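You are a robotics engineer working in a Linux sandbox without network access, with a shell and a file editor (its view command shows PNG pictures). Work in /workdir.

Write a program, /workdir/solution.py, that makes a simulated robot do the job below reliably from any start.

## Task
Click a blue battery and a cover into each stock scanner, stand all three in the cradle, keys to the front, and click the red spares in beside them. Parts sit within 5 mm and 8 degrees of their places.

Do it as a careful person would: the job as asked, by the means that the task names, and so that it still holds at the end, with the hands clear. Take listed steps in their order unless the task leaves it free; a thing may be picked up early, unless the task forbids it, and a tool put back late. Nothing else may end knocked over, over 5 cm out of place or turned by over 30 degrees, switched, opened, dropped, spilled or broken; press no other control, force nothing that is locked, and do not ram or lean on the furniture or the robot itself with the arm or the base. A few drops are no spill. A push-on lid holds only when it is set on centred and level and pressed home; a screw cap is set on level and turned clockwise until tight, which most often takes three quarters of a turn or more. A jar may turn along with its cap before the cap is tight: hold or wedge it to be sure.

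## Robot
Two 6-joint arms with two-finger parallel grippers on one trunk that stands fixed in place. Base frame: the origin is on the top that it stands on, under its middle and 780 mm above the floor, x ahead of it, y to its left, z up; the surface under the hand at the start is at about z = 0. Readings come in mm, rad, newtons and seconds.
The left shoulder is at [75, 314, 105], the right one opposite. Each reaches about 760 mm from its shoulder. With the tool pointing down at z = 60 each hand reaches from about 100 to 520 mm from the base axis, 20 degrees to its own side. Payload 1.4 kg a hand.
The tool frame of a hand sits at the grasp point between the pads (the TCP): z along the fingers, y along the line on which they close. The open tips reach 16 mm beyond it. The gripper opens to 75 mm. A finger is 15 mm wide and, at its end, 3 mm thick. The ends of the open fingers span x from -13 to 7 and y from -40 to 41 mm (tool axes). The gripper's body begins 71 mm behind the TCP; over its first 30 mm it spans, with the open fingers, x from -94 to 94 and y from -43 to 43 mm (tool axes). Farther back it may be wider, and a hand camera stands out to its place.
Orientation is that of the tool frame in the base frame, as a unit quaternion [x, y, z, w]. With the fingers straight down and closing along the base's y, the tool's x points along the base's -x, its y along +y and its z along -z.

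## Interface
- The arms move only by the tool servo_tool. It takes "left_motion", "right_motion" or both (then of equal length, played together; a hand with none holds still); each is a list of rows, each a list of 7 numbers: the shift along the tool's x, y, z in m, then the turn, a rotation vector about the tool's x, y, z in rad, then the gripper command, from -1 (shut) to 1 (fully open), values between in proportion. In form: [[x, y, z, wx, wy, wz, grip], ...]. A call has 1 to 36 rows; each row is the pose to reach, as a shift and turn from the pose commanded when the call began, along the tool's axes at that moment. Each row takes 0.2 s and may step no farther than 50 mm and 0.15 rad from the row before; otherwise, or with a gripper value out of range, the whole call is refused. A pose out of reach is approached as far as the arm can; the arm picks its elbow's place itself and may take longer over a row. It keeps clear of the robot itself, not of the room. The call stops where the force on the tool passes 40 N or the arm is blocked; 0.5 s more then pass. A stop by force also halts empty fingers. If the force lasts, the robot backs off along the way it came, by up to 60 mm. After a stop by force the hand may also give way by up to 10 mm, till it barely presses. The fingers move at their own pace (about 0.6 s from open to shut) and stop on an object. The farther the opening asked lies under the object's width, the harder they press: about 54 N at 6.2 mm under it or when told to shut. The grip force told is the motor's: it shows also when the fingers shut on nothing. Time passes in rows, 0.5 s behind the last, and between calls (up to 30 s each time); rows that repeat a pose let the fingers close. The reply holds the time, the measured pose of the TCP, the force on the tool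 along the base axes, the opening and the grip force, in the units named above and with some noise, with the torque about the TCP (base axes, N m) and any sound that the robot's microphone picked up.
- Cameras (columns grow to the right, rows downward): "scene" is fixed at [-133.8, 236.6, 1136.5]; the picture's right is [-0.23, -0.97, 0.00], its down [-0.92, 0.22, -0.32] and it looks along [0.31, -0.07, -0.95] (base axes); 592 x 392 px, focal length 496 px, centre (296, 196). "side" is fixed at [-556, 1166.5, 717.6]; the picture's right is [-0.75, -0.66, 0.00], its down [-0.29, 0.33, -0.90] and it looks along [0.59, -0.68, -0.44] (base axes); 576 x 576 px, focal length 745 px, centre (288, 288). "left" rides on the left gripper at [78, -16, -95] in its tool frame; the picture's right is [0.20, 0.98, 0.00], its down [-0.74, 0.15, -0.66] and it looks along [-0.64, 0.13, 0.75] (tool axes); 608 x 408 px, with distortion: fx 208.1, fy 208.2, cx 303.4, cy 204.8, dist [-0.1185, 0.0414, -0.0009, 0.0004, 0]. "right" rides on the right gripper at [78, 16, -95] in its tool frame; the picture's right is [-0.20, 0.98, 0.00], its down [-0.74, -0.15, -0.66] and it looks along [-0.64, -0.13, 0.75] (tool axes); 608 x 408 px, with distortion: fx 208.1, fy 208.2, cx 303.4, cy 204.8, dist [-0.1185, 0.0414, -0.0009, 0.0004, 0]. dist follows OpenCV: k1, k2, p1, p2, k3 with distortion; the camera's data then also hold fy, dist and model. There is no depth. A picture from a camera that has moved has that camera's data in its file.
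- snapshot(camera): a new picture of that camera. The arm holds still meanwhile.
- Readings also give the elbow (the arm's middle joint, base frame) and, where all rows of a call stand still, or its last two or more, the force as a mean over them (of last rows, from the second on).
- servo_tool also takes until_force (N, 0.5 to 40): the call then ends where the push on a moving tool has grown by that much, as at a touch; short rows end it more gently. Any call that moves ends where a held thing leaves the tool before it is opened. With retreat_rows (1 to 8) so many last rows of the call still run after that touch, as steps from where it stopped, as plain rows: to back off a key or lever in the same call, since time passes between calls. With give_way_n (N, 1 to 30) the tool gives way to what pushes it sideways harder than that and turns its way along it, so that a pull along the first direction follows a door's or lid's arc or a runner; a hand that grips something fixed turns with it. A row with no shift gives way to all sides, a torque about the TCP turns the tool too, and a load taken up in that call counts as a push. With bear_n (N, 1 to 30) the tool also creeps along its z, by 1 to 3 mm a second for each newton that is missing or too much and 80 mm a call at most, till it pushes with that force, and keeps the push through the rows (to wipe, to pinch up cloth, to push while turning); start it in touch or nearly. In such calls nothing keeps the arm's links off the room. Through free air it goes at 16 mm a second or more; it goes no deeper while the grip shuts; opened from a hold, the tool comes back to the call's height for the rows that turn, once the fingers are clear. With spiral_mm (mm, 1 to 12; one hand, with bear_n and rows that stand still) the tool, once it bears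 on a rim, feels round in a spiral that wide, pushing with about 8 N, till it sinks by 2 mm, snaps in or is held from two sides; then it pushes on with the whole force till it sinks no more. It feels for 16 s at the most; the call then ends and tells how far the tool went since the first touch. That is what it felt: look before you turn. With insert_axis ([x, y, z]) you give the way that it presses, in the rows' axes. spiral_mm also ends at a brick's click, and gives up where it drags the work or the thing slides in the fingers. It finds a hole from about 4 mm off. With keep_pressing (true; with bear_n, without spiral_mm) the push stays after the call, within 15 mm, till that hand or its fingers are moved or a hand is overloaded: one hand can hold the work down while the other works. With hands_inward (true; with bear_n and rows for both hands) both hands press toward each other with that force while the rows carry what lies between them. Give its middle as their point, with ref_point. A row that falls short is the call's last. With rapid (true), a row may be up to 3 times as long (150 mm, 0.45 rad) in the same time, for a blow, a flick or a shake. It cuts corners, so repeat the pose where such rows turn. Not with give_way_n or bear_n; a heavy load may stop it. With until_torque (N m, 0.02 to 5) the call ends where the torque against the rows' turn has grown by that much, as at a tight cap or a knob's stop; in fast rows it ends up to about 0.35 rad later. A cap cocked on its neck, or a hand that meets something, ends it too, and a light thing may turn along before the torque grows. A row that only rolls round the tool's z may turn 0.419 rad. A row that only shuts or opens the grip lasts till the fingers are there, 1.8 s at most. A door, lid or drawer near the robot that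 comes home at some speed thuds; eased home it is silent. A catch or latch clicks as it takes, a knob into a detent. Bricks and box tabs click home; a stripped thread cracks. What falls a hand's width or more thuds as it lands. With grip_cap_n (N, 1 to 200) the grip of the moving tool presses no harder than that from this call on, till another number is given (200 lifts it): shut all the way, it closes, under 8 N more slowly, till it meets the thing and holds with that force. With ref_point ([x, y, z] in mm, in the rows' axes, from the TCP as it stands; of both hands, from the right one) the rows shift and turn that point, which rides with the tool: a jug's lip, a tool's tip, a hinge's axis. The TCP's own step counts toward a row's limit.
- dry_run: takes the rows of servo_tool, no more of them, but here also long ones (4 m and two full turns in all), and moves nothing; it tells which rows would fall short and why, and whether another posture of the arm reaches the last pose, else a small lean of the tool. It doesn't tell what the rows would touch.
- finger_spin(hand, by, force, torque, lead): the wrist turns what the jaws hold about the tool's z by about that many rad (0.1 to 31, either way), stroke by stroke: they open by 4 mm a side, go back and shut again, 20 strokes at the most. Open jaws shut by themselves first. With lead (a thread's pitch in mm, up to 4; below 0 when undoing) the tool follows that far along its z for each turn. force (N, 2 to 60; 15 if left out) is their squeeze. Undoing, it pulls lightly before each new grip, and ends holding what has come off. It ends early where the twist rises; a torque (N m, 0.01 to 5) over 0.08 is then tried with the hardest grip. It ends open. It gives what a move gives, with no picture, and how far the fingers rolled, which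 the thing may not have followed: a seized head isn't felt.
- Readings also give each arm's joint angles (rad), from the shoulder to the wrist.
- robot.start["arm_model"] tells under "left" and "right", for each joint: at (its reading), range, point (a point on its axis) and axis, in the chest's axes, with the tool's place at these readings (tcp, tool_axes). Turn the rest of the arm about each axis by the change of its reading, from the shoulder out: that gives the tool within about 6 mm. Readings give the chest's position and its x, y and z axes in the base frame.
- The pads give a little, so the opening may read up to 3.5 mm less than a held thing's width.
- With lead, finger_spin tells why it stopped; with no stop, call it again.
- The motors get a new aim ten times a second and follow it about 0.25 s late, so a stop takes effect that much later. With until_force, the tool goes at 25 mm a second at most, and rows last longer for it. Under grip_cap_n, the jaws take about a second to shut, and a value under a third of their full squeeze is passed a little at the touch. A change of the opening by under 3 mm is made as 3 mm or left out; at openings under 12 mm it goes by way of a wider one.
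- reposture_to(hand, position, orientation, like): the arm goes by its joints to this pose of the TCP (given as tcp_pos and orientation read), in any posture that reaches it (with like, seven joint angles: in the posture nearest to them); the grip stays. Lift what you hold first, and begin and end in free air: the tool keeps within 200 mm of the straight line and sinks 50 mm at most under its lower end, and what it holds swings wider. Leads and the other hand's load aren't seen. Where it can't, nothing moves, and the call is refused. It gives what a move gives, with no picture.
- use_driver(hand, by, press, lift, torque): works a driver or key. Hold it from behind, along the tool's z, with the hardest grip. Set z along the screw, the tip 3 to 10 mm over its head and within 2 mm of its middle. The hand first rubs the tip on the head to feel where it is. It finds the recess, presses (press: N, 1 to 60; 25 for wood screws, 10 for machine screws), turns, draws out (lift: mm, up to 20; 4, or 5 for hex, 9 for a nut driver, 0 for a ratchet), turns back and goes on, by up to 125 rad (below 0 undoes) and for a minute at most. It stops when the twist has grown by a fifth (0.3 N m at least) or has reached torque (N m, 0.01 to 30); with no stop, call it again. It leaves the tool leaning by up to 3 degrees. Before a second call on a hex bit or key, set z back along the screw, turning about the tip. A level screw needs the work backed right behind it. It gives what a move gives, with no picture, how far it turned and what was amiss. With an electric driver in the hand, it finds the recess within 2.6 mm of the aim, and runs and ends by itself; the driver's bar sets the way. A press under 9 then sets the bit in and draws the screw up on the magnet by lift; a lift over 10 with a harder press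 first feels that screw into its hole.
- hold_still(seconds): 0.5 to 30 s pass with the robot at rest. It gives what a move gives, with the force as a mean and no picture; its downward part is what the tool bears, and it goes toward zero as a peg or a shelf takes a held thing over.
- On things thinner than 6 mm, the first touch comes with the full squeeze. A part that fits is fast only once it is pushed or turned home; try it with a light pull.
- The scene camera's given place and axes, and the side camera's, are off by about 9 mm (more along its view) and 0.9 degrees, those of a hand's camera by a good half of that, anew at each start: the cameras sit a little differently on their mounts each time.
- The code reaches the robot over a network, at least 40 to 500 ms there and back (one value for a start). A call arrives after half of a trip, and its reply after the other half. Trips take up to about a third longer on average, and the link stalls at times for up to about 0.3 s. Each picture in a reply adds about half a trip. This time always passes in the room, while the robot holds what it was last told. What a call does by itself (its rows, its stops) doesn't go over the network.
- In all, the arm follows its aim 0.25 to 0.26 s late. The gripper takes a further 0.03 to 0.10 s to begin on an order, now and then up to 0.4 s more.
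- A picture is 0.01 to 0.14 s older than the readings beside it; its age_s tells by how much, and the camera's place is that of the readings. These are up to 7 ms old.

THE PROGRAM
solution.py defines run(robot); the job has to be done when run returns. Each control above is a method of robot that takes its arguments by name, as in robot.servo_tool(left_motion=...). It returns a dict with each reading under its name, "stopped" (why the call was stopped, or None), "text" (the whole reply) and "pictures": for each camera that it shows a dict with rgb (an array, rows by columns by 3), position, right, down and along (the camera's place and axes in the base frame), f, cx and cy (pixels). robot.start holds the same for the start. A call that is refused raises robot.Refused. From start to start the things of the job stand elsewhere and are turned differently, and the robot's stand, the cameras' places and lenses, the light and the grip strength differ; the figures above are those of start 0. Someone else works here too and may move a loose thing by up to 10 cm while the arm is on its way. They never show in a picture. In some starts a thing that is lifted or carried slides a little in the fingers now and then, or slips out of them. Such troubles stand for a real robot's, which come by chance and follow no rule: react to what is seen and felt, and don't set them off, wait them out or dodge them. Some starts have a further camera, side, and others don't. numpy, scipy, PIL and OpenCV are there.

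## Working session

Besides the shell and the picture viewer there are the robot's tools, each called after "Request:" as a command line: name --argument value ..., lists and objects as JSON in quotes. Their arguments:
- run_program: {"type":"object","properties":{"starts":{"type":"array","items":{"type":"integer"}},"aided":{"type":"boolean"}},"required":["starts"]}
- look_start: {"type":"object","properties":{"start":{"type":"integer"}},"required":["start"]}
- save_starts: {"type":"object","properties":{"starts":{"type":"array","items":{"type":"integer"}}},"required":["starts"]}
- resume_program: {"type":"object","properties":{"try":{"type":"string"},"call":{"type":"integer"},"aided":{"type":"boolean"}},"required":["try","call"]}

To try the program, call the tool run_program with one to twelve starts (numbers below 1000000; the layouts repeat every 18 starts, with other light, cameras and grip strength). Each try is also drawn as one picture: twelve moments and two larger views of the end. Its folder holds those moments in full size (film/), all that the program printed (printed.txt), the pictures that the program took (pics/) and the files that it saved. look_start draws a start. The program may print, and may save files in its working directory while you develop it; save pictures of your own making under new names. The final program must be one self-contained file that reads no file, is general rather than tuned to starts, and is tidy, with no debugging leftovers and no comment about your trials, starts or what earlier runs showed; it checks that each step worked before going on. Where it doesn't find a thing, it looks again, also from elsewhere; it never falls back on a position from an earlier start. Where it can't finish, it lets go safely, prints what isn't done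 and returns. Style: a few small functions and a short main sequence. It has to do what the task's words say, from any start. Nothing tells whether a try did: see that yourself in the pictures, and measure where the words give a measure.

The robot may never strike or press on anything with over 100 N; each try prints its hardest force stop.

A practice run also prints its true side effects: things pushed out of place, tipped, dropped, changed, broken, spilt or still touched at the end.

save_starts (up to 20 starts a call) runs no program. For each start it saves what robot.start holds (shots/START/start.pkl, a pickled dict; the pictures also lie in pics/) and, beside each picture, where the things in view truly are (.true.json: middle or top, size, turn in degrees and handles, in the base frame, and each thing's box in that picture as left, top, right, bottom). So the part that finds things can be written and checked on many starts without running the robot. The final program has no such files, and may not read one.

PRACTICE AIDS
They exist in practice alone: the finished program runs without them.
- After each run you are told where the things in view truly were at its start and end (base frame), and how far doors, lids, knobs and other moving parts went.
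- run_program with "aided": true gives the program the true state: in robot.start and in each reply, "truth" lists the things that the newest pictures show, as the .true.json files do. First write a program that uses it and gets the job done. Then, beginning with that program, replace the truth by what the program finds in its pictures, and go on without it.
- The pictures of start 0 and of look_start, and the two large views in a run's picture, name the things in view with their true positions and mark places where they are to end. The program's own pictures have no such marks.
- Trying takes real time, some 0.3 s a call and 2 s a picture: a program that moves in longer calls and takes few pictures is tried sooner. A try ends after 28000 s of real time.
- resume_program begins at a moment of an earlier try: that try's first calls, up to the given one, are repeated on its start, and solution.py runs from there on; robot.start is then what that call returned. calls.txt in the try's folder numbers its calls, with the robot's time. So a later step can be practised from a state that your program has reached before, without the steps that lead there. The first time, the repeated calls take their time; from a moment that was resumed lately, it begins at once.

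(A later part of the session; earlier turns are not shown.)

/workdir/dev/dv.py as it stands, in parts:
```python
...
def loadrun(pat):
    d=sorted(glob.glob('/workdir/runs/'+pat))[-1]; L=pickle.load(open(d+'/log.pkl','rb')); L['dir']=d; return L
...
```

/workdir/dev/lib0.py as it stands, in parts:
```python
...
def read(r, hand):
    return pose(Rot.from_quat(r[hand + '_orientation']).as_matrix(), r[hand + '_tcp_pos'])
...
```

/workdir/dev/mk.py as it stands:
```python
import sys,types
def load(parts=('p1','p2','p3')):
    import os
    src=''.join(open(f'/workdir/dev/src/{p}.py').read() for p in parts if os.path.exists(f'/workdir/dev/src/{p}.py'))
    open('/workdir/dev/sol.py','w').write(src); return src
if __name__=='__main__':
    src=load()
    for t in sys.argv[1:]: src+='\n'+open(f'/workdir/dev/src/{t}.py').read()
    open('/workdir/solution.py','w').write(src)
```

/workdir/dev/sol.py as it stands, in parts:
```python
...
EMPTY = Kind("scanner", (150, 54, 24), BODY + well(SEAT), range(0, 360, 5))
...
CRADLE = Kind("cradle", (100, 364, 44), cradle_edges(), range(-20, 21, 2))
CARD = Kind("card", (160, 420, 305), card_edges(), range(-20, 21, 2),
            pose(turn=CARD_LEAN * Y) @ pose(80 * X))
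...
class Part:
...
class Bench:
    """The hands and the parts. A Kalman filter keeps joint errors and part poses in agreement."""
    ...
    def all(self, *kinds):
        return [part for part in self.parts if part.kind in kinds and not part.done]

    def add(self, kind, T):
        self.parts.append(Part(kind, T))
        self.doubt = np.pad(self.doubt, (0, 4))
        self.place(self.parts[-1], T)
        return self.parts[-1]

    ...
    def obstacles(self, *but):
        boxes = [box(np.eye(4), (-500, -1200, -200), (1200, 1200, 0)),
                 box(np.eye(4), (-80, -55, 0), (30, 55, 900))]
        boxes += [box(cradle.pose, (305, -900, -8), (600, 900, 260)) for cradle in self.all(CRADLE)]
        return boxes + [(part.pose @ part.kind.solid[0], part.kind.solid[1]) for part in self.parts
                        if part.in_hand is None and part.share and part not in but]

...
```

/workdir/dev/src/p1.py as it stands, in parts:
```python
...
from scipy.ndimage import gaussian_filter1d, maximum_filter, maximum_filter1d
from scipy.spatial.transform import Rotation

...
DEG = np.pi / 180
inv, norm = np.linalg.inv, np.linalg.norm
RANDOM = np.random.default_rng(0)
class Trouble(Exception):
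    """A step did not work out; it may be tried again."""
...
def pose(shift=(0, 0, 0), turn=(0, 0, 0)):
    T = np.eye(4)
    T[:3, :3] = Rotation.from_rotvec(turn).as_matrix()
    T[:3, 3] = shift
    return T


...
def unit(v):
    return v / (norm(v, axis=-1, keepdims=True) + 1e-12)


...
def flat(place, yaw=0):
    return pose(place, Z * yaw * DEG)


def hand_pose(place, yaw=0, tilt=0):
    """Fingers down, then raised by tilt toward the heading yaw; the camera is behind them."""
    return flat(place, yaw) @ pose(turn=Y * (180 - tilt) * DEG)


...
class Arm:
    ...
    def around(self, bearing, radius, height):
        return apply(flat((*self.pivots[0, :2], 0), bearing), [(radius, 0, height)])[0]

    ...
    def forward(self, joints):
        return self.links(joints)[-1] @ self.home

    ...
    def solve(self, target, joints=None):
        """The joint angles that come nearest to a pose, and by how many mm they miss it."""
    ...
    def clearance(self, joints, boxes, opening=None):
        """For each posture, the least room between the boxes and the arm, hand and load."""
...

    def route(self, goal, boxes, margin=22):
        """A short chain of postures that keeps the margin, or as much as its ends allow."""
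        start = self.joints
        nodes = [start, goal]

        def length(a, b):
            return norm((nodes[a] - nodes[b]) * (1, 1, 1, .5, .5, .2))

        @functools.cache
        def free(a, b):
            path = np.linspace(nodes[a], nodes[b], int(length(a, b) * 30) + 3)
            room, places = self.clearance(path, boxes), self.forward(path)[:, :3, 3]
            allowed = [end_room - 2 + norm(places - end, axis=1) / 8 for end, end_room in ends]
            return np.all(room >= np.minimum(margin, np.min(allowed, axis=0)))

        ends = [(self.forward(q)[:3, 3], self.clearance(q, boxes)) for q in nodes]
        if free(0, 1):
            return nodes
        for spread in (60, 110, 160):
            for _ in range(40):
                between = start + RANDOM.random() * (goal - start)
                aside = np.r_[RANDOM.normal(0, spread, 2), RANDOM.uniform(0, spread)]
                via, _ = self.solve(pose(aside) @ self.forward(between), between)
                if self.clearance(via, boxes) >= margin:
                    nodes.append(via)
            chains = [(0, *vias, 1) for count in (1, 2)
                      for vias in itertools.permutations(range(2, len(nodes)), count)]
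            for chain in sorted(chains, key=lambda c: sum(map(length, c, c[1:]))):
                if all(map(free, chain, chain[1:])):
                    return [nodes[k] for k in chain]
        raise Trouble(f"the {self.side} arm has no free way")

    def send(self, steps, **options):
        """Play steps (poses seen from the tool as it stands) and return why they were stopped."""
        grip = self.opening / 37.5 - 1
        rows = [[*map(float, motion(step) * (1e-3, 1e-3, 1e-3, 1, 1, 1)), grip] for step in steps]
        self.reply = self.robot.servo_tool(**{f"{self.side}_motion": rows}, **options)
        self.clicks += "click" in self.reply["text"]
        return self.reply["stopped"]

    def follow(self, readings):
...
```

View /tmp/a.png

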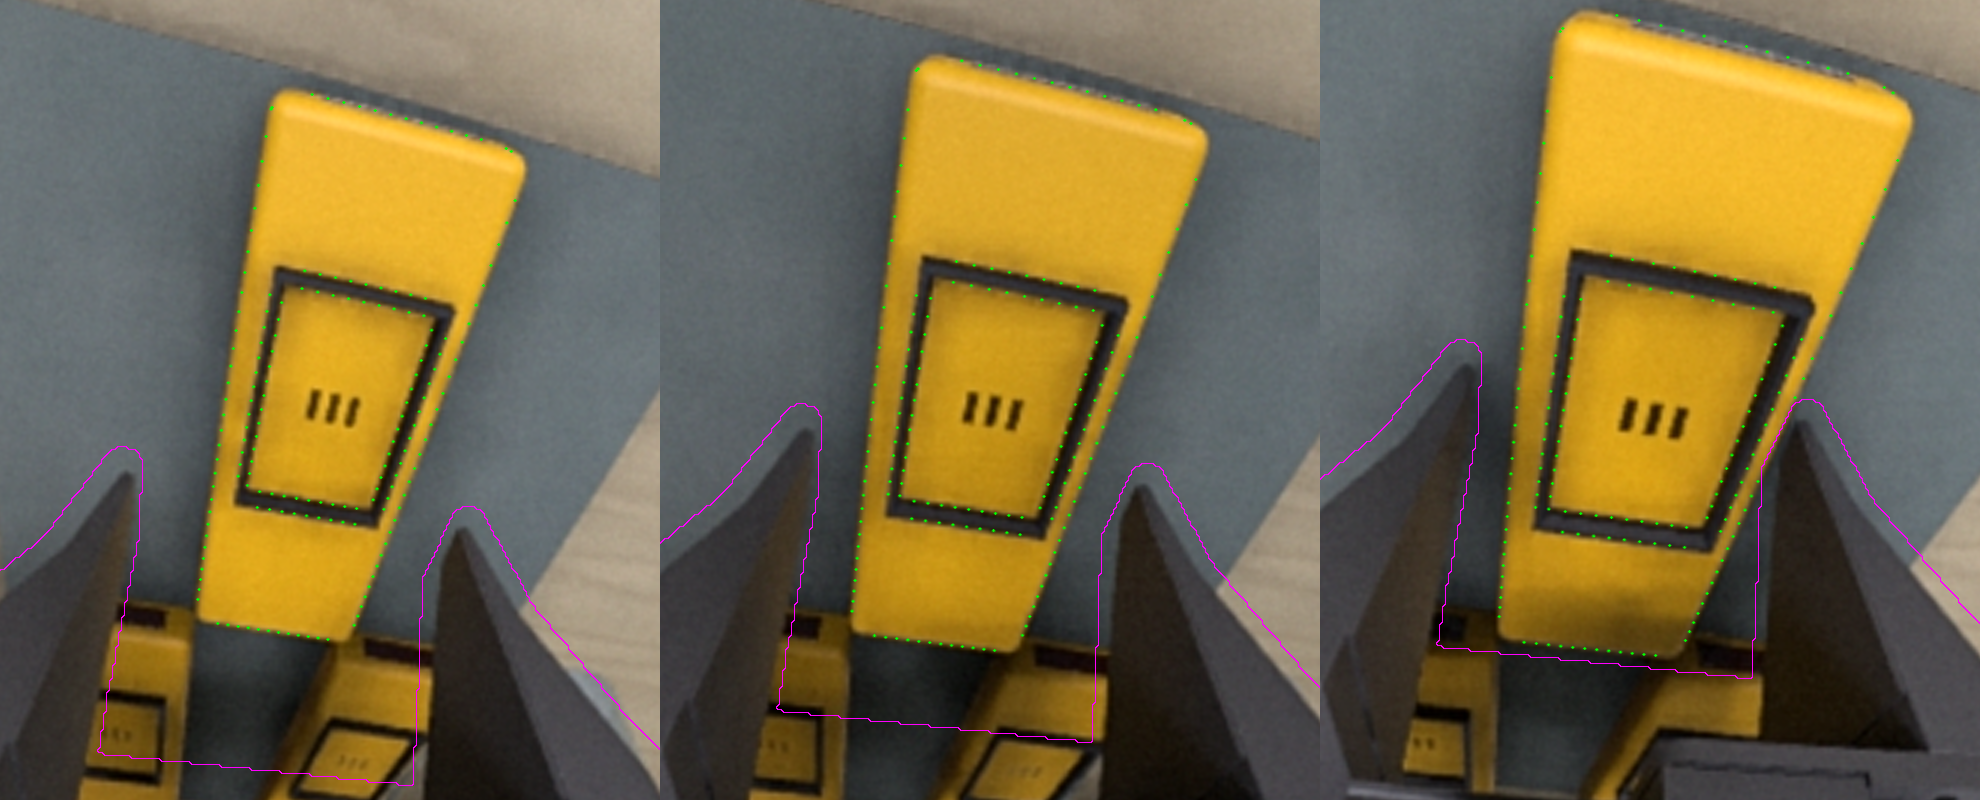

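```bash
cd /workdir/dev; python3 - <<'E'
s=open('src/p1.py').read()
a=s.index('    def route('); b=s.index('    def send(')
s=s[:a]+'''    def route(self, goal, boxes, margin=22):
        """A short chain of postures that keeps the margin, or as much as its ends allow."""
        start = self.joints
        nodes, weights = [start, goal], np.array([1, 1, 1, .5, .5, .2])
        ends = [(self.forward(q)[:3, 3], self.clearance(q, boxes)) for q in nodes]

        def roomy(postures):
            places = self.forward(postures)[..., :3, 3]
            allowed = [room - 2 + norm(places - end, axis=-1) / 8 for end, room in ends]
            return np.all(self.clearance(postures, boxes) >= np.minimum(margin, np.min(allowed, 0)))

        @functools.cache
        def free(a, b):
            count = int(norm((nodes[a] - nodes[b]) * weights) * 30) + 3
            return roomy(np.linspace(nodes[a], nodes[b], count))

        for spread in (30, 50, 70, 90, 120, 160):
            lengths = squareform(pdist(nodes * weights) ** 1.3 + .1)
            while True:
                before = dijkstra(lengths, indices=1, return_predecessors=True)[1]
                chain = [0]
                while before[chain[-1]] >= 0:
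                    chain.append(before[chain[-1]])
                blocked = [leg for leg in zip(chain, chain[1:]) if not free(*sorted(leg))]
                if not blocked:
                    break
                for a, b in blocked:
                    lengths[a, b] = lengths[b, a] = 0
            if chain[-1] == 1:
                return [nodes[k] for k in chain]
            for _ in range(100):
                between = start + RANDOM.random() * (goal - start)
                aside = np.r_[RANDOM.normal(0, spread, 2), RANDOM.uniform(0, 1.5 * spread)]
                via, _ = self.solve(pose(aside) @ self.forward(between)
                                    @ flat(0 * Z, RANDOM.normal(0, spread / 2)), between)
                if roomy(via):
                    nodes.append(via)
        raise Trouble(f"the {self.side} arm has no free way")

'''+s[b:]
s=s.replace('from scipy.spatial.transform','from scipy.sparse.csgraph import dijkstra\nfrom scipy.spatial.distance import pdist, squareform\nfrom scipy.spatial.transform')
open('src/p1.py','w').write(s)
E
cat > t22.py <<'E'
from dv import *
L=loadrun('007*')
st=L['start']; 
class Rb: pass
rb=Rb(); p=pickle.load(open('/workdir/shots/6/start.pkl','rb')); rb.start=p
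b=Bench(rb); A=b.left
A.reply=[e for e in L['log'] if 'r' in e][-1]['r']
for k,x in ((EMPTY,(444,622,-4)),(EMPTY,(442,521,0)),(CRADLE,(254.7,268,-1.4)),(CARD,(321.8,231.6,-.7))):
    b.add(k,flat((x[0],x[1],8),x[2])).share=1
s=Part(EMPTY,None); s.in_hand=inv(hand_pose((0,0,18))); A.load=s; A.opening=0
cr=b.all(CRADLE)[0]
goal=pose(30*Z)@cr.pose@flat((0,-280,0),-90)@inv(s.in_hand)
q,miss=A.solve(goal); print(q,miss,A.clearance(q,b.obstacles()))
for y in (0,-45,-90):
  for r in (130,150,170,190):
    print(y,r,[round(A.clearance(A.solve(hand_pose(A.around(0,r,z),y))[0],b.obstacles())) for z in (100,130,160)])
for k in range(4):
    t=time.time(); ch=A.route(q,b.obstacles()); print(time.time()-t,[np.r_[A.forward(c)[:3,3],c[5]/DEG].round() for c in ch])
E
python3 t22.py
```

```text
[ 1.09  0.53  1.44  1.18  1.57 -0.51] 0.00011395851030010368 22.999936160363774
0 130 [-9, -9, -5]
0 150 [10, 10, 10]
0 170 [29, 29, 29]
0 190 [32, 48, 48]
-45 130 [-3, -3, 3]
-45 150 [15, 15, 16]
-45 170 [32, 34, 34]
-45 190 [32, 53, 53]
-90 130 [32, 36, 53]
-90 150 [32, 56, 65]
-90 170 [32, 62, 79]
-90 190 [32, 62, 92]
2.3351218700408936 [array([269., 576.,  64., -48.]), array([244., 445., 119., -45.]), array([166., 102., 113.,  59.]), array([198.,  38., 115.,  -6.]), array([269., -19.,  76., -10.]), array([248., -12.,  54., -29.])]
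4.984035015106201 [array([269., 576.,  64., -48.]), array([267., 497., 144., -44.]), array([281., 420., 146., -62.]), array([263., 241., 100., -76.]), array([248.,  94., 104., -33.]), array([207.,  59., 155., -26.]), array([226., -28.,  56., -20.]), array([248., -12.,  54., -29.])]
2.2483198642730713 [array([269., 576.,  64., -48.]), array([255., 506., 125., -36.]), array([272., 342., 135., -38.]), array([295., 242., 127., -49.]), array([197.,  20., 110.,   8.]), array([171., -23.,  78., -23.]), array([248., -12.,  54., -29.])]
3.896571397781372 [array([269., 576.,  64., -48.]), array([247., 475., 182., -24.]), array([298., 253., 177., -17.]), array([331., 130., 161., -62.]), array([299.,  28., 122., -41.]), array([285., -20.,  70., -28.]), array([248., -12.,  54., -29.])]
```

```bash
cd /workdir/dev; python3 - <<'E'
s=open('src/p1.py').read()
a=s.index('        for spread in (30, 50'); b=s.index('    def send(')
s=s[:a]+'''        def chains():
            lengths = squareform(pdist(nodes * weights) + .1)
            while (before := dijkstra(lengths, indices=1, return_predecessors=True)[1])[0] >= 0:
                chain = [0]
                while chain[-1] != 1:
                    chain.append(before[chain[-1]])
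                blocked = [leg for leg in zip(chain, chain[1:]) if not free(*sorted(leg))]
                if not blocked:
                    return [nodes[k] for k in chain]
                lengths[blocked[0]] = lengths[blocked[0][::-1]] = 0

        for spread in (0, 15, 30, 50, 70, 100, 130, 160):
            for share, height in itertools.product(np.linspace(0, 1, 7), (30, 60, 100, 140)):
                between = start + share * (goal - start)
                aside = pose(height * Z + RANDOM.normal(0, spread, 3) * (1, 1, .4))
                turn = flat(0 * Z, RANDOM.normal(0, spread / 2))
                via, _ = self.solve(aside @ self.forward(between) @ turn, between)
                if roomy(via):
                    nodes.append(via)
            if chain := chains():
                return chain
        raise Trouble(f"the {self.side} arm has no free way")

'''+s[b:]
s=s.replace('''        def chains():
''','''        def shortest():
''').replace('chain := chains()','chain := shortest()').replace('''        for spread in (0, 15''','''        if free(0, 1):
            return nodes
        for spread in (0, 15''')
open('src/p1.py','w').write(s)
E
python3 t22.py | tail -4
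```

```text
2.5098562240600586 [array([269., 576.,  64., -48.]), array([198., 454., 175., -77.]), array([261., 136., 137., -25.]), array([248., -12.,  84., -29.]), array([248., -12.,  54., -29.])]
3.5059220790863037 [array([269., 576.,  64., -48.]), array([224., 455., 160., -76.]), array([286., 127., 172., -36.]), array([248., -12.,  84., -29.]), array([248., -12.,  54., -29.])]
2.672804594039917 [array([269., 576.,  64., -48.]), array([144., 471., 158., -44.]), array([194.,  73., 121., -30.]), array([153.,  -2., 101., -11.]), array([248., -12.,  54., -29.])]
2.7751636505126953 [array([269., 576.,  64., -48.]), array([281., 536., 127., -63.]), array([296., 423., 173., -81.]), array([128.,  84., 106.,  42.]), array([248., -12.,  84., -29.]), array([248., -12.,  54., -29.])]
```

```bash
cd /workdir/dev; python3 - <<'E'
s=open('src/p1.py').read()
s=s.replace('''        for spread in (0, 15, 30, 50, 70, 100, 130, 160):
            for share, height in itertools.product(np.linspace(0, 1, 7), (30, 60, 100, 140)):
                between = start + share * (goal - start)
                aside = pose(height * Z + RANDOM.normal(0, spread, 3) * (1, 1, .4))
                turn = flat(0 * Z, RANDOM.normal(0, spread / 2))
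                via, _ = self.solve(aside @ self.forward(between) @ turn, between)
''','''        for spread in (0, 20, 40, 60, 90, 120):
            for share, (up, back) in itertools.product(
                    np.linspace(0, 1, 7), ((35, 0), (90, 0), (90, 80), (90, 160), (140, 120))):
                between = start + share * (goal - start)
                T = self.forward(between) @ flat(0 * Z, RANDOM.normal(0, spread / 2))
                T[:3, 3] += (up * Z - back * unit((T[:3, 3] - self.pivots[0]) * (1, 1, 0))
                             + RANDOM.normal(0, spread, 3) * (1, 1, .4))
                via, _ = self.solve(T, between)
''')
open('src/p1.py','w').write(s)
E
python3 t22.py | tail -4; python3 mk.py x1 tail
```

```text
0.46790242195129395 [array([269., 576.,  64., -48.]), array([282., 451., 153., -43.]), array([254., 290., 149., -35.]), array([248., -12.,  89., -29.]), array([248., -12.,  54., -29.])]
0.46356916427612305 [array([269., 576.,  64., -48.]), array([282., 451., 153., -43.]), array([254., 290., 149., -35.]), array([248., -12.,  89., -29.]), array([248., -12.,  54., -29.])]
0.47300171852111816 [array([269., 576.,  64., -48.]), array([282., 451., 153., -43.]), array([254., 290., 149., -35.]), array([248., -12.,  89., -29.]), array([248., -12.,  54., -29.])]
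0.45948362350463867 [array([269., 576.,  64., -48.]), array([282., 451., 153., -43.]), array([254., 290., 149., -35.]), array([248., -12.,  89., -29.]), array([248., -12.,  54., -29.])]
```

Request:
run_program --starts '[6]' --aided true

```text
start 6: the program ran to its end; ended at 166 s after 111 calls; force stops 0; side effects: none; picture: runs/008_start6/film.png
truly, at the start (base frame, mm): stock scanner middle [425.0, 535.0, 21.0], turned -88.0 degrees; stock scanner middle [423.0, 635.0, 21.0], turned -93.0 degrees; stock scanner middle [263.0, 585.0, 21.0], turned -89.0 degrees; scanner battery middle [217.0, -160.0, 15.0], turned -87.0 degrees; scanner battery middle [219.0, -240.0, 15.0], turned -94.0 degrees; scanner battery middle [289.0, -153.0, 15.0], turned 94.0 degrees; spare battery middle [301.0, -240.0, 18.0], turned -92.0 degrees; spare battery middle [381.0, -160.0, 18.0], turned -85.0 degrees; battery cover middle [381.0, -245.0, 17.0], turned -90.0 degrees; battery cover middle [467.0, -162.0, 17.0], turned -90.0 degrees; battery cover middle [469.0, -245.0, 17.0], turned -90.0 degrees; rubber stamp middle [250.0, -320.0, 39.0], turned -90.0 degrees; price checker middle [612.0, -345.0, 104.0], turned -90.0 degrees; block of goods-in forms middle [265.0, -460.0, 5.0], turned -90.0 degrees; scanner cradle middle [243.0, 270.0, 30.0], turned -90.0 degrees; shampoo bottle middle [655.0, -181.0, 160.0], turned -88.0 degrees
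truly, at the end (base frame, mm): stock scanner middle [425.0, 535.0, 21.0], turned -88.0 degrees; stock scanner middle [423.0, 635.0, 21.0], turned -93.0 degrees; stock scanner middle [237.0, -5.0, 21.0], turned 180.0 degrees; scanner battery middle [237.0, 7.0, 36.0], turned -1.0 degrees; scanner battery middle [219.0, -240.0, 15.0], turned -94.0 degrees; scanner battery middle [289.0, -153.0, 15.0], turned 94.0 degrees; spare battery middle [301.0, -240.0, 18.0], turned -92.0 degrees; spare battery middle [381.0, -160.0, 18.0], turned -85.0 degrees; battery cover middle [237.0, 7.0, 37.0], turned 0.0 degrees; battery cover middle [467.0, -162.0, 17.0], turned -90.0 degrees; battery cover middle [469.0, -245.0, 17.0], turned -90.0 degrees; scanner cradle middle [243.0, 270.0, 30.0], turned -90.0 degrees; kit board middle [345.0, 200.0, 4.0], turned -90.0 degrees; leaflet middle [408.0, 237.0, 133.0], turned -89.0 degrees; rubber stamp middle [250.0, -320.0, 39.0], turned -90.0 degrees; conditioner bottle middle [577.0, 409.0, 161.0], turned -90.0 degrees
truly, parts that move: price checker switch slides from 0 (shut) to 14 (open) mm: 0 at the start, 0 to 0 on the way, 0 at the end
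```

```bash
cd /workdir; tail -n +20 runs/008_start6/dev.txt | cut -c1-330
```

```text
[27] inhand 0.67 [ 0.3  0.2  0.4 -0.2  0.2  0. ] sd [0.1 0.1 0.1 0.3 0.1 0.1]
[29] inhand 0.62 [-0.1  0.  -0.  -0.1  0.1  0.1] sd [0.1 0.2 0.1 0.4 0.1 0.1]
[32] inhand 0.78 [ 0.8  0.4 -4.8  0.8 -2.6 -0.2] sd [0.1 0.1 0.1 0.4 0.1 0.1]
[33]     left t=70 {'until_force': 8} p [246.4, 3.5, 34.9] F [0.1, -0.2, 2.0] w 53.5 | stopped in row 3 (left hand): the force on the tool changed by as much as was asked; the commanded pose now lies on the row's line, as far along as the tool got
[33] touch at [ 0.8 -1.2  4.2  0.1 -0.9 -0.2]
[36] look scanner True share 0.98 [250.5  -8.3  10.9 -91.7] moved [-4.7  3.5  4.9 -0.1] res [ 0.  -0.2 -0.1 -0.7 -0.1 -0. ] dq [ 0.3 -0.1 -0.2 -2.9 -0.1  1.3]
[41] look blue battery True share 1.00 [ 219.1 -164.3    5.     1.7] moved [-0.5 -0.5  0.4  0.2] res [-0.   0.1 -0.   0.6  0.1  0. ] dq [-1.9 -0.2  0.8  0.6  0.2  3.2]
[44] look blue battery True share 0.97 [ 219.  -164.6    4.8    1.7] moved [-0.2 -0.3 -0.1  0. ] res [ 0.   0.1 -0.1  0.6 -0.   0. ] dq [-1.9 -0.2  0.7  0.8  0.6  3.2]
[46]     right t=91 {'until_force': 12} p [220.2, -156.1, 28.2] F [-0.2, 0.3, -0.2] w 50.1 | 
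[48] look blue battery True share 0.97 [ 218.7 -165.2    5.     1.7] moved [-0.3 -0.6  0.2 -0. ] res [ 0.   0.  -0.   0.4 -0.1  0. ] dq [-1.8 -0.1  0.6  0.9  0.7  3.1]
[49] width 33.3 59.4 vs plan [-0.4 -0.3  0.3 -0.  -0.2 -0.1]
[50] inhand 0.97 [ 0.   0.  -0.   0.1 -0.2 -0.1] sd [0.2 0.2 0.3 0.6 0.3 0.3]
[52] inhand 0.84 [-0.  -0.   0.1 -0.1 -0.   0. ] sd [0.2 0.2 0.3 0.6 0.3 0.3]
[54] inhand 0.72 [ 0.2  0.  -0.2  0.5 -0.2 -0.2] sd [0.2 0.2 0.3 0.6 0.4 0.3]
[54] look scanner True share 1.00 [247.4  -9.1  10.3 -91.5] moved [ 0.8 -3.  -0.7  0.2] res [-0.1 -0.   0.2 -0.4  0.5 -0. ] dq [-2.2 -0.2  0.7  1.1  1.3  3. ]
[55] rel [-0.2  0.3 17.8  0.2  0.2  0.1]
[56] inhand 0.91 [-0.1  0.   0.2 -0.1  0.   0.1] sd [0.3 0.2 0.3 0.7 0.4 0.3]
[56] look scanner True share 0.90 [246.6  -9.3  10.3 -91.5] moved [ 0.2 -0.8 -0.   0. ] res [-0.1  0.   0.2  0.2  0.4 -0. ] dq [-2.3 -0.1  0.7  1.3  1.3  3. ]
[59] rel [ 0.1 -0.1 10.2 -0.2  0.1 -0.2]
[60] inhand 0.78 [-0.1  0.1 -0.1  0.5  0.5  0.1] sd [0.3 0.2 0.4 0.7 0.4 0.3]
[60] look scanner True share 0.94 [246.5  -7.9  10.5 -91.5] moved [-1.4 -0.1  0.3  0. ] res [-0.   0.1 -0.   0.3 -0.2 -0. ] dq [-2.4 -0.3  0.8  1.1  0.9  2.8]
[65] rel [-1.1  0.4  9.2 -0.   0.1 -0.1]
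[66]     right t=113 {'until_force': 8} p [237.0, 19.7, 53.4] F [-1.4, -0.5, 0.0] w 33.0 | stopped in row 2 (right hand): the force on the tool changed by as much as was asked; the commanded pose now lies on the row's line, as far along as the tool got
[66] rel [-0.6  0.2  0.9  0.1  0.  -0. ]
[67] inhand 0.72 [-0.2  0.   0.2  0.2  0.1 -0.3] sd [0.4 0.2 0.4 0.6 0.4 0.3]
[67] look scanner True share 1.00 [246.5  -7.5  10.7 -91.7] moved [-0.4 -0.   0.1 -0.2] res [ 0.   0.  -0.   0.2 -0.2 -0. ] dq [-2.4 -0.4  0.8  1.   0.7  2.8]
[67] rel [-0.5  0.3  1.3  0.4 -0.1 -0.1]
[68]     right t=116 {'bear_n': 28} p [236.1, 17.7, 48.8] F [1.3, 3.0, 27.2] w 33.0 | 
[68] rel [-2.5  1.2 -3.4  0.1 -0.1 -0.1]
[69] inhand 0.69 [-0.1  0.1  0.2  0.2  0.2  0. ] sd [0.3 0.2 0.3 0.6 0.4 0.3]
[69] look scanner True share 1.00 [246.3  -8.    8.8 -91.7] moved [ 0.5 -0.2 -1.9 -0.1] res [-0.   0.1 -0.1  0.4 -0.  -0. ] dq [-2.4 -0.6  0.6  0.9  0.6  2.7]
[69] rel [-0.7  0.3  0.8  0.1 -0.4 -0. ] [('scanner', [425.0, 535.0, 21.0], -88.0, 0), ('scanner', [423.0, 635.0, 21.0], -93.0, 0), ('scanner', [236.0, -5.0, 21.0], 180.0, 0), ('battery', [236.0, 7.0, 36.0], 0.0, 2), ('battery', [219.0, -240.0, 15.0], -94.0, 0), ('battery', [289.0, -153.0, 15.0], 94.0, 0), ('y cover', [381.0, -2
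[72] look scanner with battery True share 0.85 [246.6  -6.6  10.6 -91.7] moved [-1.3  0.3  1.8 -0. ] res [ 0.  -0.1  0.1 -0.2 -0.4  0. ] dq [-2.4 -0.3  0.8  0.8  0.7  2.7]
[75] look cover True share 0.97 [ 378.4 -255.9    7.4   -1.6] moved [-1.3 -0.3 -0.4  0.1] res [ 0.  -0.  -0.1 -0.2 -0.4  0. ] dq [-2.2 -0.5  0.6  1.1 -0.2  3.3]
[78] look cover True share 0.93 [ 378.9 -255.6    7.3   -1.6] moved [ 0.6  0.4 -0.1  0. ] res [ 0.  -0.1 -0.  -0.4  0.1 -0.1] dq [-2.2 -0.5  0.6  1.  -0.4  3.1]
[80]     right t=132 {'until_force': 12} p [383.9, -245.9, 24.4] F [-2.8, -0.2, -0.5] w 64.1 | 
[83] look cover True share 0.86 [ 378.7 -254.9    7.4   -1.5] moved [-0.2  0.7  0.1  0.1] res [ 0.  -0.1 -0.  -0.3 -0.1 -0. ] dq [-2.4 -0.5  0.6  1.  -0.4  3. ]
[84] width 46.8 59.0 vs plan [-0.2  1.2  0.9  0.  -0.   0.1]
[85] inhand 0.87 [ 0.  -1.7 -0.1 -0.6 -0.3 -0.5] sd [0.2 0.2 0.2 0.5 0.3 0.3]
[87] inhand 0.88 [-0.1 -0.1 -0.1 -0.2  0.4 -0. ] sd [0.1 0.2 0.2 0.5 0.2 0.3]
[89] inhand 0.88 [-0.1  0.1  0.1  0.3  0.3  0.2] sd [0.2 0.2 0.2 0.5 0.2 0.3]
[89] lost 0.6
[89] look scanner with battery True share 0.60 [245.6  -6.8  11.1 -91.7] moved [ 0.1 -0.7 -0.2  0.2] res [-0.2  0.1  0.7  0.3  1.1  0. ] dq [-2.3 -0.4  0.7  1.1  0.4  3. ]
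[94] rel [ 0.7 -0.3 28.4 -0.1 -0.2  0.1]
[95] inhand 0.88 [-0.1 -0.1  0.1 -0.3  0.1 -0.3] sd [0.2 0.2 0.2 0.5 0.2 0.3]
[95] look scanner with battery True share 0.69 [245.5  -7.   10.9 -91.8] moved [ 0.2 -0.1 -0.2 -0.1] res [-0.1  0.   0.5  0.1  0.8  0. ] dq [-2.3 -0.4  0.7  1.2  0.5  3. ]
[100] rel [-0.2 -0.  19.9  0.2 -0.2 -0. ]
[101] inhand 0.76 [ 0.4 -0.1 -0.4 -0.2 -0.2 -0.2] sd [0.2 0.2 0.2 0.6 0.3 0.3]
[101] look scanner with battery True share 1.00 [245.6  -7.4  11.  -91.9] moved [ 0.4  0.1  0.1 -0.1] res [-0.1  0.   0.4  0.1  0.5  0. ] dq [-2.2 -0.3  0.7  1.2  0.5  3. ]
[104] rel [-0.1  0.1 20.3  0.1  0.  -0.1]
[105]     right t=160 {'until_force': 8} p [237.9, 18.8, 50.7] F [-0.9, -1.9, 0.2] w 46.8 | stopped in row 3 (right hand): the force on the tool changed by as much as was asked; the commanded pose now lies on the row's line, as far along as the tool got
[105] rel [-0.4  0.2  1.1 -0.3 -0.1 -0.1]
[106] inhand 0.79 [-0.6  0.1  0.5  0.5  0.6  0.3] sd [0.2 0.2 0.2 0.5 0.2 0.3]
[106] look scanner with battery True share 1.00 [245.4  -7.3  10.8 -91.8] moved [-0.  -0.2 -0.2  0. ] res [ 0.   0.  -0.2  0.2 -0.1  0. ] dq [-2.3 -0.4  0.6  1.1  0.5  3. ]
[106] rel [-0.9 -0.3  2.2  0.1  0.5  0. ]
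[107]     right t=163 {'bear_n': 28} p [236.4, 17.2, 44.0] F [-2.4, 1.8, 26.8] w 46.8 | heard: snap
[107] rel [-2.6  1.1 -4.6 -0.5  0.7  0.1]
[108] inhand 0.80 [-0.1  0.3  0.2  0.3  0.7  0.5] sd [0.2 0.2 0.2 0.5 0.2 0.3]
[108] look scanner with battery True share 0.95 [244.5  -8.5   9.4 -91.8] moved [ 1.2 -0.8 -1.5  0. ] res [ 0.   0.1 -0.2  0.6  0.5  0. ] dq [-2.3 -0.6  0.5  1.2  0.5  2.9]
[108] rel [-0.6 -0.1 -0.9 -0.4  1.1  0.5] [('scanner', [425.0, 535.0, 21.0], -88.0, 0), ('scanner', [423.0, 635.0, 21.0], -93.0, 0), ('scanner', [236.0, -5.0, 20.0], 180.0, 0), ('battery', [237.0, 7.0, 36.0], -1.0, 0), ('battery', [219.0, -240.0, 15.0], -94.0, 0), ('battery', [289.0, -153.0, 15.0], 94.0, 0), ('y cover', [237.0, 
[111] look scanner with cover True share 0.72 [245.8  -7.1  11.2 -91.8] moved [-1.5  1.2  1.9  0. ] res [ 0.  -0.   0.  -0.2 -0.4  0. ] dq [-2.2 -0.4  0.7  1.   0.2  3. ]
[111] cpu 15.617598348000001
```

View /workdir/runs/008_start6/film.png

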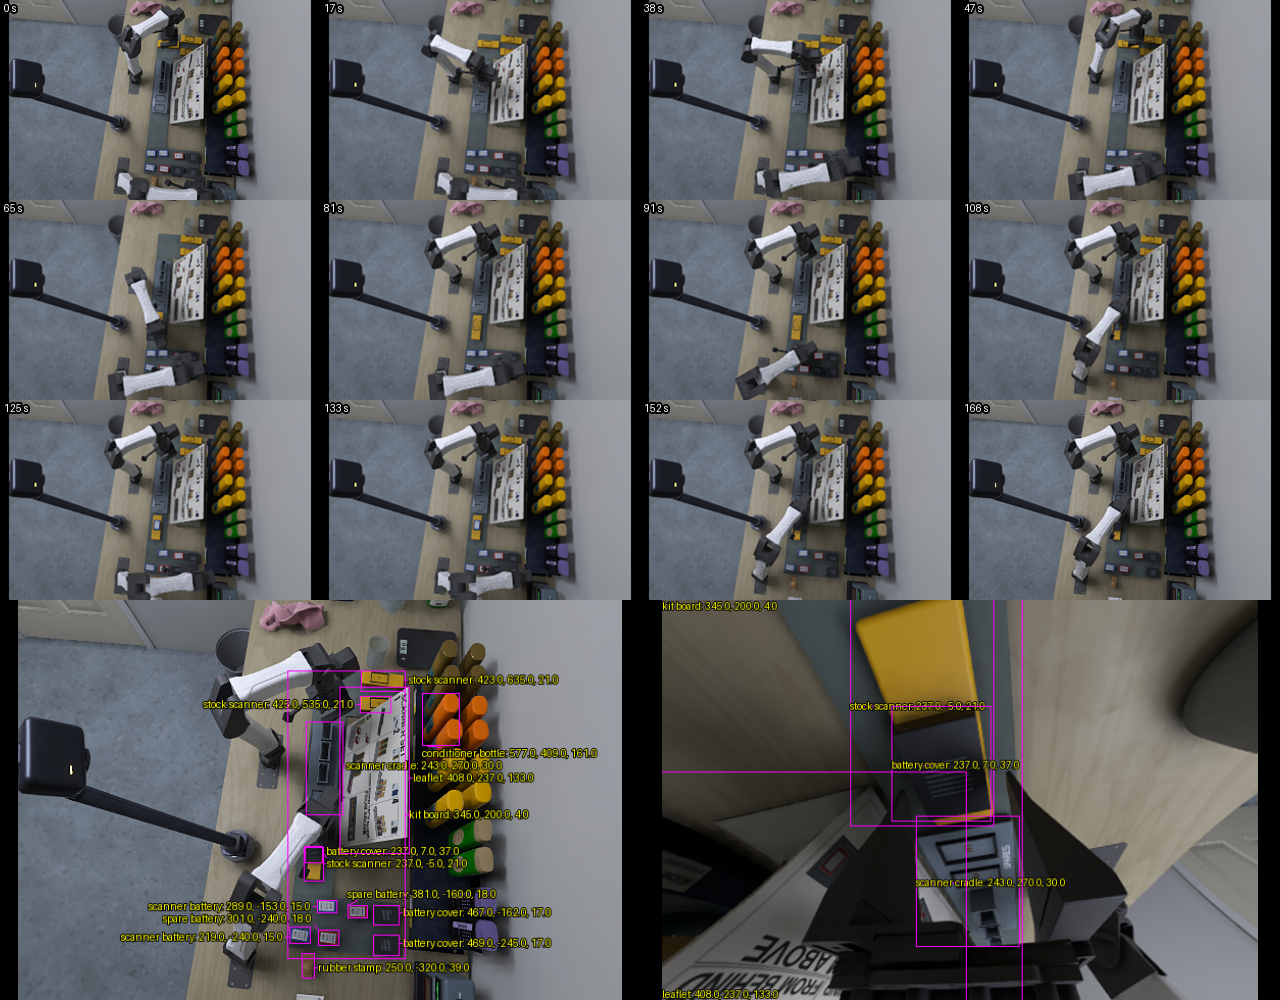

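```bash
cd /workdir; sed -n '64,70p;104,108p' runs/008_start6/calls.txt | cut -c1-200; cd dev; python3 - <<'E'
from dv import *
L=loadrun('008*')
for e in L['log']:
    if e['n'] in (68,107) and 'r' in e: print(e['r']['text']); print([k for k in e['r']])
    if e['n'] in (60,67,69,72,101,106,108,111) and e['name']=='snapshot':
        print(e['n'],[(t['name'],t['centre'],t['foot_top_z'],t.get('tilt'),t['yaw']) for t in e['truth'] if abs(t['centre'][1])<20])
print([t for t in e['truth']][:1] if 'truth' in e else '')
E
```

```text
64 110.6 s servo_tool
65 111.6 s servo_tool
66 113.1 s servo_tool
67 113.2 s snapshot
68 115.9 s servo_tool
69 116.0 s snapshot
70 117.2 s servo_tool
104 158.3 s servo_tool
105 160.2 s servo_tool
106 160.3 s snapshot
107 163.0 s servo_tool
108 163.1 s snapshot
60 [('stock scanner', [236.0, -5.0, 21.0], [8.0, 33.0], 0, 180.0), ('scanner battery', [237.0, 7.0, 46.0], [39.0, 54.0], 1, 0.0)]
67 [('stock scanner', [236.0, -5.0, 21.0], [8.0, 33.0], 0, 180.0), ('scanner battery', [236.0, 7.0, 37.0], [29.0, 44.0], 1, 0.0)]
time_s: 115.9
left_tcp_pos: [220.1, 394.4, 150.4]
left_orientation: [-0.248, 0.967, 0.017, 0.057]
left_ft_force: [0.1, 0.3, 0.3]
left_mean force: [0.4, 0.42, 0.43]
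left_torque: [-0.01, -0.02, 0.02]
left_width: 74.5
left_grip_force: 0.1
left_joint angles: [-0.525, -0.264, 0.0, 1.939, 1.347, 1.573, -0.023]
left_elbow: [18.0, 275.3, 360.2]
right_tcp_pos: [236.1, 17.7, 48.8]
right_orientation: [0.73, -0.683, -0.004, -0.018]
right_ft_force: [1.3, 3.0, 27.2]
right_mean force: [0.22, 3.32, 23.54]
right_torque: [-0.29, 0.31, -0.04]
right_width: 33.0
right_grip_force: 58.5
right_joint angles: [1.126, 0.492, 0.0, 1.51, 1.105, 1.576, -0.511]
right_elbow: [122.1, -168.9, 337.9]
right joints allow a turn about the tool's z of: [2.618, -1.571]
chest position: [-0.1, -0.0, 105.0]
chest axes: [[1.0, 0.0, 0.0002], [0.0, 1.0, 0.0], [-0.0002, 0.0, 1.0]]
['stopped', 'text', 'time_s', 'left_tcp_pos', 'left_orientation', 'left_ft_force', 'left_mean force', 'left_torque', 'left_width', 'left_grip_force', 'left_joint angles', 'left_elbow', 'right_tcp_pos', 'right_orientation', 'right_ft_force', 'right_mean force', 'right_torque', 'right_width', 'right_grip_force', 'right_joint angles', 'right_elbow', "right joints allow a turn about the tool's z of", 'chest position', 'chest axes']
69 [('stock scanner', [236.0, -5.0, 21.0], [8.0, 33.0], 0, 180.0), ('scanner battery', [236.0, 7.0, 36.0], [28.0, 44.0], 2, 0.0)]
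72 [('stock scanner', [236.0, -5.0, 21.0], [8.0, 33.0], 0, 180.0), ('scanner battery', [237.0, 7.0, 36.0], [29.0, 43.0], 0, 0.0)]
101 [('stock scanner', [236.0, -5.0, 21.0], [8.0, 33.0], 0, 180.0), ('scanner battery', [237.0, 7.0, 36.0], [29.0, 43.0], 0, 0.0), ('battery cover', [236.0, 8.0, 57.0], [47.0, 67.0], 2, 0.0)]
106 [('stock scanner', [236.0, -5.0, 21.0], [8.0, 33.0], 0, 180.0), ('scanner battery', [237.0, 7.0, 36.0], [29.0, 43.0], 0, 0.0), ('battery cover', [237.0, 7.0, 39.0], [29.0, 49.0], 1, 0.0)]
time_s: 163.0
left_tcp_pos: [219.9, 394.2, 150.3]
left_orientation: [-0.248, 0.967, 0.017, 0.057]
left_ft_force: [0.3, -1.0, 0.7]
left_mean force: [0.35, 0.44, 0.36]
left_torque: [0.02, 0.01, 0.06]
left_width: 74.5
left_grip_force: 0.1
left_joint angles: [-0.525, -0.265, 0.0, 1.941, 1.347, 1.573, -0.023]
left_elbow: [17.0, 274.9, 359.9]
right_tcp_pos: [236.4, 17.2, 44.0]
right_orientation: [0.731, -0.683, -0.008, -0.011]
right_ft_force: [-2.4, 1.8, 26.8]
right_mean force: [-2.23, 3.16, 23.33]
right_torque: [0.25, -0.37, 0.05]
right_width: 46.8
right_grip_force: 58.9
right_joint angles: [1.119, 0.504, 0.0, 1.51, 1.103, 1.56, -0.52]
right_elbow: [124.0, -166.9, 336.1]
right joints allow a turn about the tool's z of: [2.618, -1.571]
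chest position: [-0.1, -0.0, 105.0]
chest axes: [[1.0, 0.0, 0.0002], [0.0, 1.0, 0.0], [-0.0002, 0.0, 1.0]]
heard: snap
['stopped', 'text', 'time_s', 'left_tcp_pos', 'left_orientation', 'left_ft_force', 'left_mean force', 'left_torque', 'left_width', 'left_grip_force', 'left_joint angles', 'left_elbow', 'right_tcp_pos', 'right_orientation', 'right_ft_force', 'right_mean force', 'right_torque', 'right_width', 'right_grip_force', 'right_joint angles', 'right_elbow', "right joints allow a turn about the tool's z of", 'chest position', 'chest axes', 'heard']
108 [('stock scanner', [236.0, -5.0, 20.0], [8.0, 33.0], 0, 180.0), ('scanner battery', [237.0, 7.0, 36.0], [29.0, 43.0], 0, -1.0), ('battery cover', [237.0, 7.0, 37.0], [28.0, 46.0], 0, 0.0)]
111 [('stock scanner', [237.0, -5.0, 21.0], [8.0, 33.0], 0, 180.0), ('scanner battery', [237.0, 7.0, 36.0], [29.0, 43.0], 0, -1.0), ('battery cover', [237.0, 7.0, 37.0], [28.0, 46.0], 0, 0.0)]
```

```bash
cd /workdir; cat > solution.py <<'E'
import numpy as np
def run(robot):
    def show(tag, r):
        s = robot.snapshot(camera='right')
        print(tag, r['right_tcp_pos'], r['right_ft_force'], r.get('heard'), r['stopped'] and r['stopped'][:60], [(t['name'][-7:], t['centre'], t['foot_top_z'], t.get('tilt')) for t in s['truth'] if abs(t['centre'][1]) < 20])
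    row = lambda x=0, z=0, g=-1, wy=0: [x/1e3, 0, z/1e3, 0, wy, 0, g]
    show('lift', robot.servo_tool(right_motion=[row(z=-3), row(z=-6), row(z=-9), row(z=-12)]))
    show('down', robot.servo_tool(right_motion=[row(z=5), row(z=10), row(z=15)], until_force=8))
    for n in (15, 22, 30):
        show('bear %d' % n, robot.servo_tool(right_motion=[row()] * 12, bear_n=n))
    show('more', robot.servo_tool(right_motion=[row(z=k) for k in range(1, 12)], until_force=36))
    show('lift', robot.servo_tool(right_motion=[row(z=-5), row(z=-10), row(z=-15), row(z=-20)]))
E
```

```text
(no output)
```

Request:
resume_program --try "008_start6" --call 68 --aided true

```text
start 6: the program ran to its end; ended at 132 s after 14 calls; force stops 1, the hardest at 40 N; side effects: battery is still touched; picture: runs/009_start6/film.png
truly, at the start (base frame, mm): stock scanner middle [425.0, 535.0, 21.0], turned -88.0 degrees; stock scanner middle [423.0, 635.0, 21.0], turned -93.0 degrees; stock scanner middle [263.0, 585.0, 21.0], turned -89.0 degrees; scanner battery middle [217.0, -160.0, 15.0], turned -87.0 degrees; scanner battery middle [219.0, -240.0, 15.0], turned -94.0 degrees; scanner battery middle [289.0, -153.0, 15.0], turned 94.0 degrees; spare battery middle [301.0, -240.0, 18.0], turned -92.0 degrees; spare battery middle [381.0, -160.0, 18.0], turned -85.0 degrees; battery cover middle [381.0, -245.0, 17.0], turned -90.0 degrees; battery cover middle [467.0, -162.0, 17.0], turned -90.0 degrees; battery cover middle [469.0, -245.0, 17.0], turned -90.0 degrees; rubber stamp middle [250.0, -320.0, 39.0], turned -90.0 degrees; price checker middle [612.0, -345.0, 104.0], turned -90.0 degrees; block of goods-in forms middle [265.0, -460.0, 5.0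], turned -90.0 degrees; scanner cradle middle [243.0, 270.0, 30.0], turned -90.0 degrees; shampoo bottle middle [655.0, -181.0, 160.0], turned -88.0 degrees
truly, at the end (base frame, mm): stock scanner middle [425.0, 535.0, 21.0], turned -88.0 degrees; stock scanner middle [423.0, 635.0, 21.0], turned -93.0 degrees; stock scanner middle [236.0, -6.0, 21.0], turned 180.0 degrees; scanner battery middle [235.0, 4.0, 46.0], turned 0.0 degrees; scanner battery middle [219.0, -240.0, 15.0], turned -94.0 degrees; scanner battery middle [289.0, -153.0, 15.0], turned 94.0 degrees; spare battery middle [301.0, -240.0, 18.0], turned -92.0 degrees; spare battery middle [381.0, -160.0, 18.0], turned -85.0 degrees; battery cover middle [381.0, -245.0, 17.0], turned -90.0 degrees; battery cover middle [467.0, -162.0, 17.0], turned -90.0 degrees; battery cover middle [469.0, -245.0, 17.0], turned -90.0 degrees; scanner cradle middle [243.0, 270.0, 30.0], turned -90.0 degrees; kit board middle [345.0, 200.0, 4.0], turned -90.0 degrees; leaflet middle [408.0, 237.0, 133.0], turned -89.0 degrees; rubber stamp middle [250.0, -320.0, 39.0], turned -90.0 degrees; conditioner bottle middle [577.0, 409.0, 161.0], turned -90.0 degrees
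lift [237.2, 19.5, 51.9] [-1.3, -0.4, 8.4] None None [('scanner', [236.0, -5.0, 21.0], [8.0, 33.0], 0), ('battery', [236.0, 7.0, 36.0], [28.0, 44.0], 1)]
down [237.2, 19.4, 52.7] [-1.2, -1.4, 3.0] None stopped in row 2 (right hand): the force on the tool changed [('scanner', [236.0, -5.0, 21.0], [8.0, 33.0], 0), ('battery', [236.0, 7.0, 36.0], [29.0, 44.0], 1)]
bear 15 [237.3, 19.2, 51.6] [-0.5, 1.7, 14.4] None None [('scanner', [236.0, -5.0, 20.0], [8.0, 33.0], 0), ('battery', [236.0, 7.0, 36.0], [28.0, 44.0], 1)]
bear 22 [237.0, 19.1, 50.8] [0.1, 1.4, 19.7] None None [('scanner', [236.0, -5.0, 20.0], [8.0, 33.0], 0), ('battery', [236.0, 6.0, 36.0], [28.0, 44.0], 1)]
bear 30 [235.8, 16.8, 47.2] [0.1, 4.0, 30.1] None None [('scanner', [236.0, -5.0, 20.0], [8.0, 33.0], 0), ('battery', [236.0, 6.0, 36.0], [28.0, 44.0], 2)]
more [236.9, 17.9, 51.3] [1.1, 2.2, 13.6] None stopped in row 8 (right hand): the force on the tool passed  [('scanner', [236.0, -6.0, 21.0], [8.0, 33.0], 0), ('battery', [236.0, 6.0, 36.0], [28.0, 44.0], 2)]
lift [235.2, 16.2, 63.4] [-0.8, -1.4, -0.2] None None [('scanner', [236.0, -6.0, 21.0], [8.0, 33.0], 0), ('battery', [235.0, 4.0, 46.0], [39.0, 54.0], 1)]
```

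```bash
cd /workdir; ls pics runs/002_start1/pics runs/003_start0/pics | head -80; python3 - <<'E'
from PIL import Image
import glob
for f in sorted(glob.glob('/workdir/runs/008_start6/film/*'))[:20]: print(f, Image.open(f).size)
E
```

```text
pics:
a.png
leaf.png
lefts.png
rights.png
scenes0.png
scenes1.png
sides.png

runs/002_start1/pics:
000_left.json
000_left.png
000_right.json
000_right.png
000_scene.json
000_scene.png
000_side.json
000_side.png

runs/003_start0/pics:
000_left.json
000_left.png
000_right.json
000_right.png
000_scene.json
000_scene.png
000_side.json
000_side.png
002_right.json
002_right.png
004_right.json
004_right.png
006_right.json
006_right.png
009_right.json
009_right.png
011_right.json
011_right.png
013_right.json
013_right.png
015_right.json
015_right.png
018_right.json
018_right.png
020_right.json
020_right.png
022_right.json
022_right.png
024_right.json
024_right.png
028_left.json
028_left.png
030_left.json
030_left.png
032_left.json
032_left.png
035_left.json
035_left.png
037_left.json
037_left.png
040_left.json
040_left.png
042_left.json
042_left.png
044_left.json
044_left.png
047_left.json
047_left.png
049_left.json
049_left.png
051_left.json
051_left.png
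/workdir/runs/008_start6/film/00_0s.png (640, 400)
/workdir/runs/008_start6/film/01_17s.png (640, 400)
/workdir/runs/008_start6/film/02_38s.png (640, 400)
/workdir/runs/008_start6/film/03_47s.png (640, 400)
/workdir/runs/008_start6/film/04_65s.png (640, 400)
/workdir/runs/008_start6/film/05_81s.png (640, 400)
/workdir/runs/008_start6/film/06_91s.png (640, 400)
/workdir/runs/008_start6/film/07_108s.png (640, 400)
/workdir/runs/008_start6/film/08_125s.png (640, 400)
/workdir/runs/008_start6/film/09_133s.png (640, 400)
/workdir/runs/008_start6/film/10_152s.png (640, 400)
/workdir/runs/008_start6/film/11_166s.png (640, 400)
```

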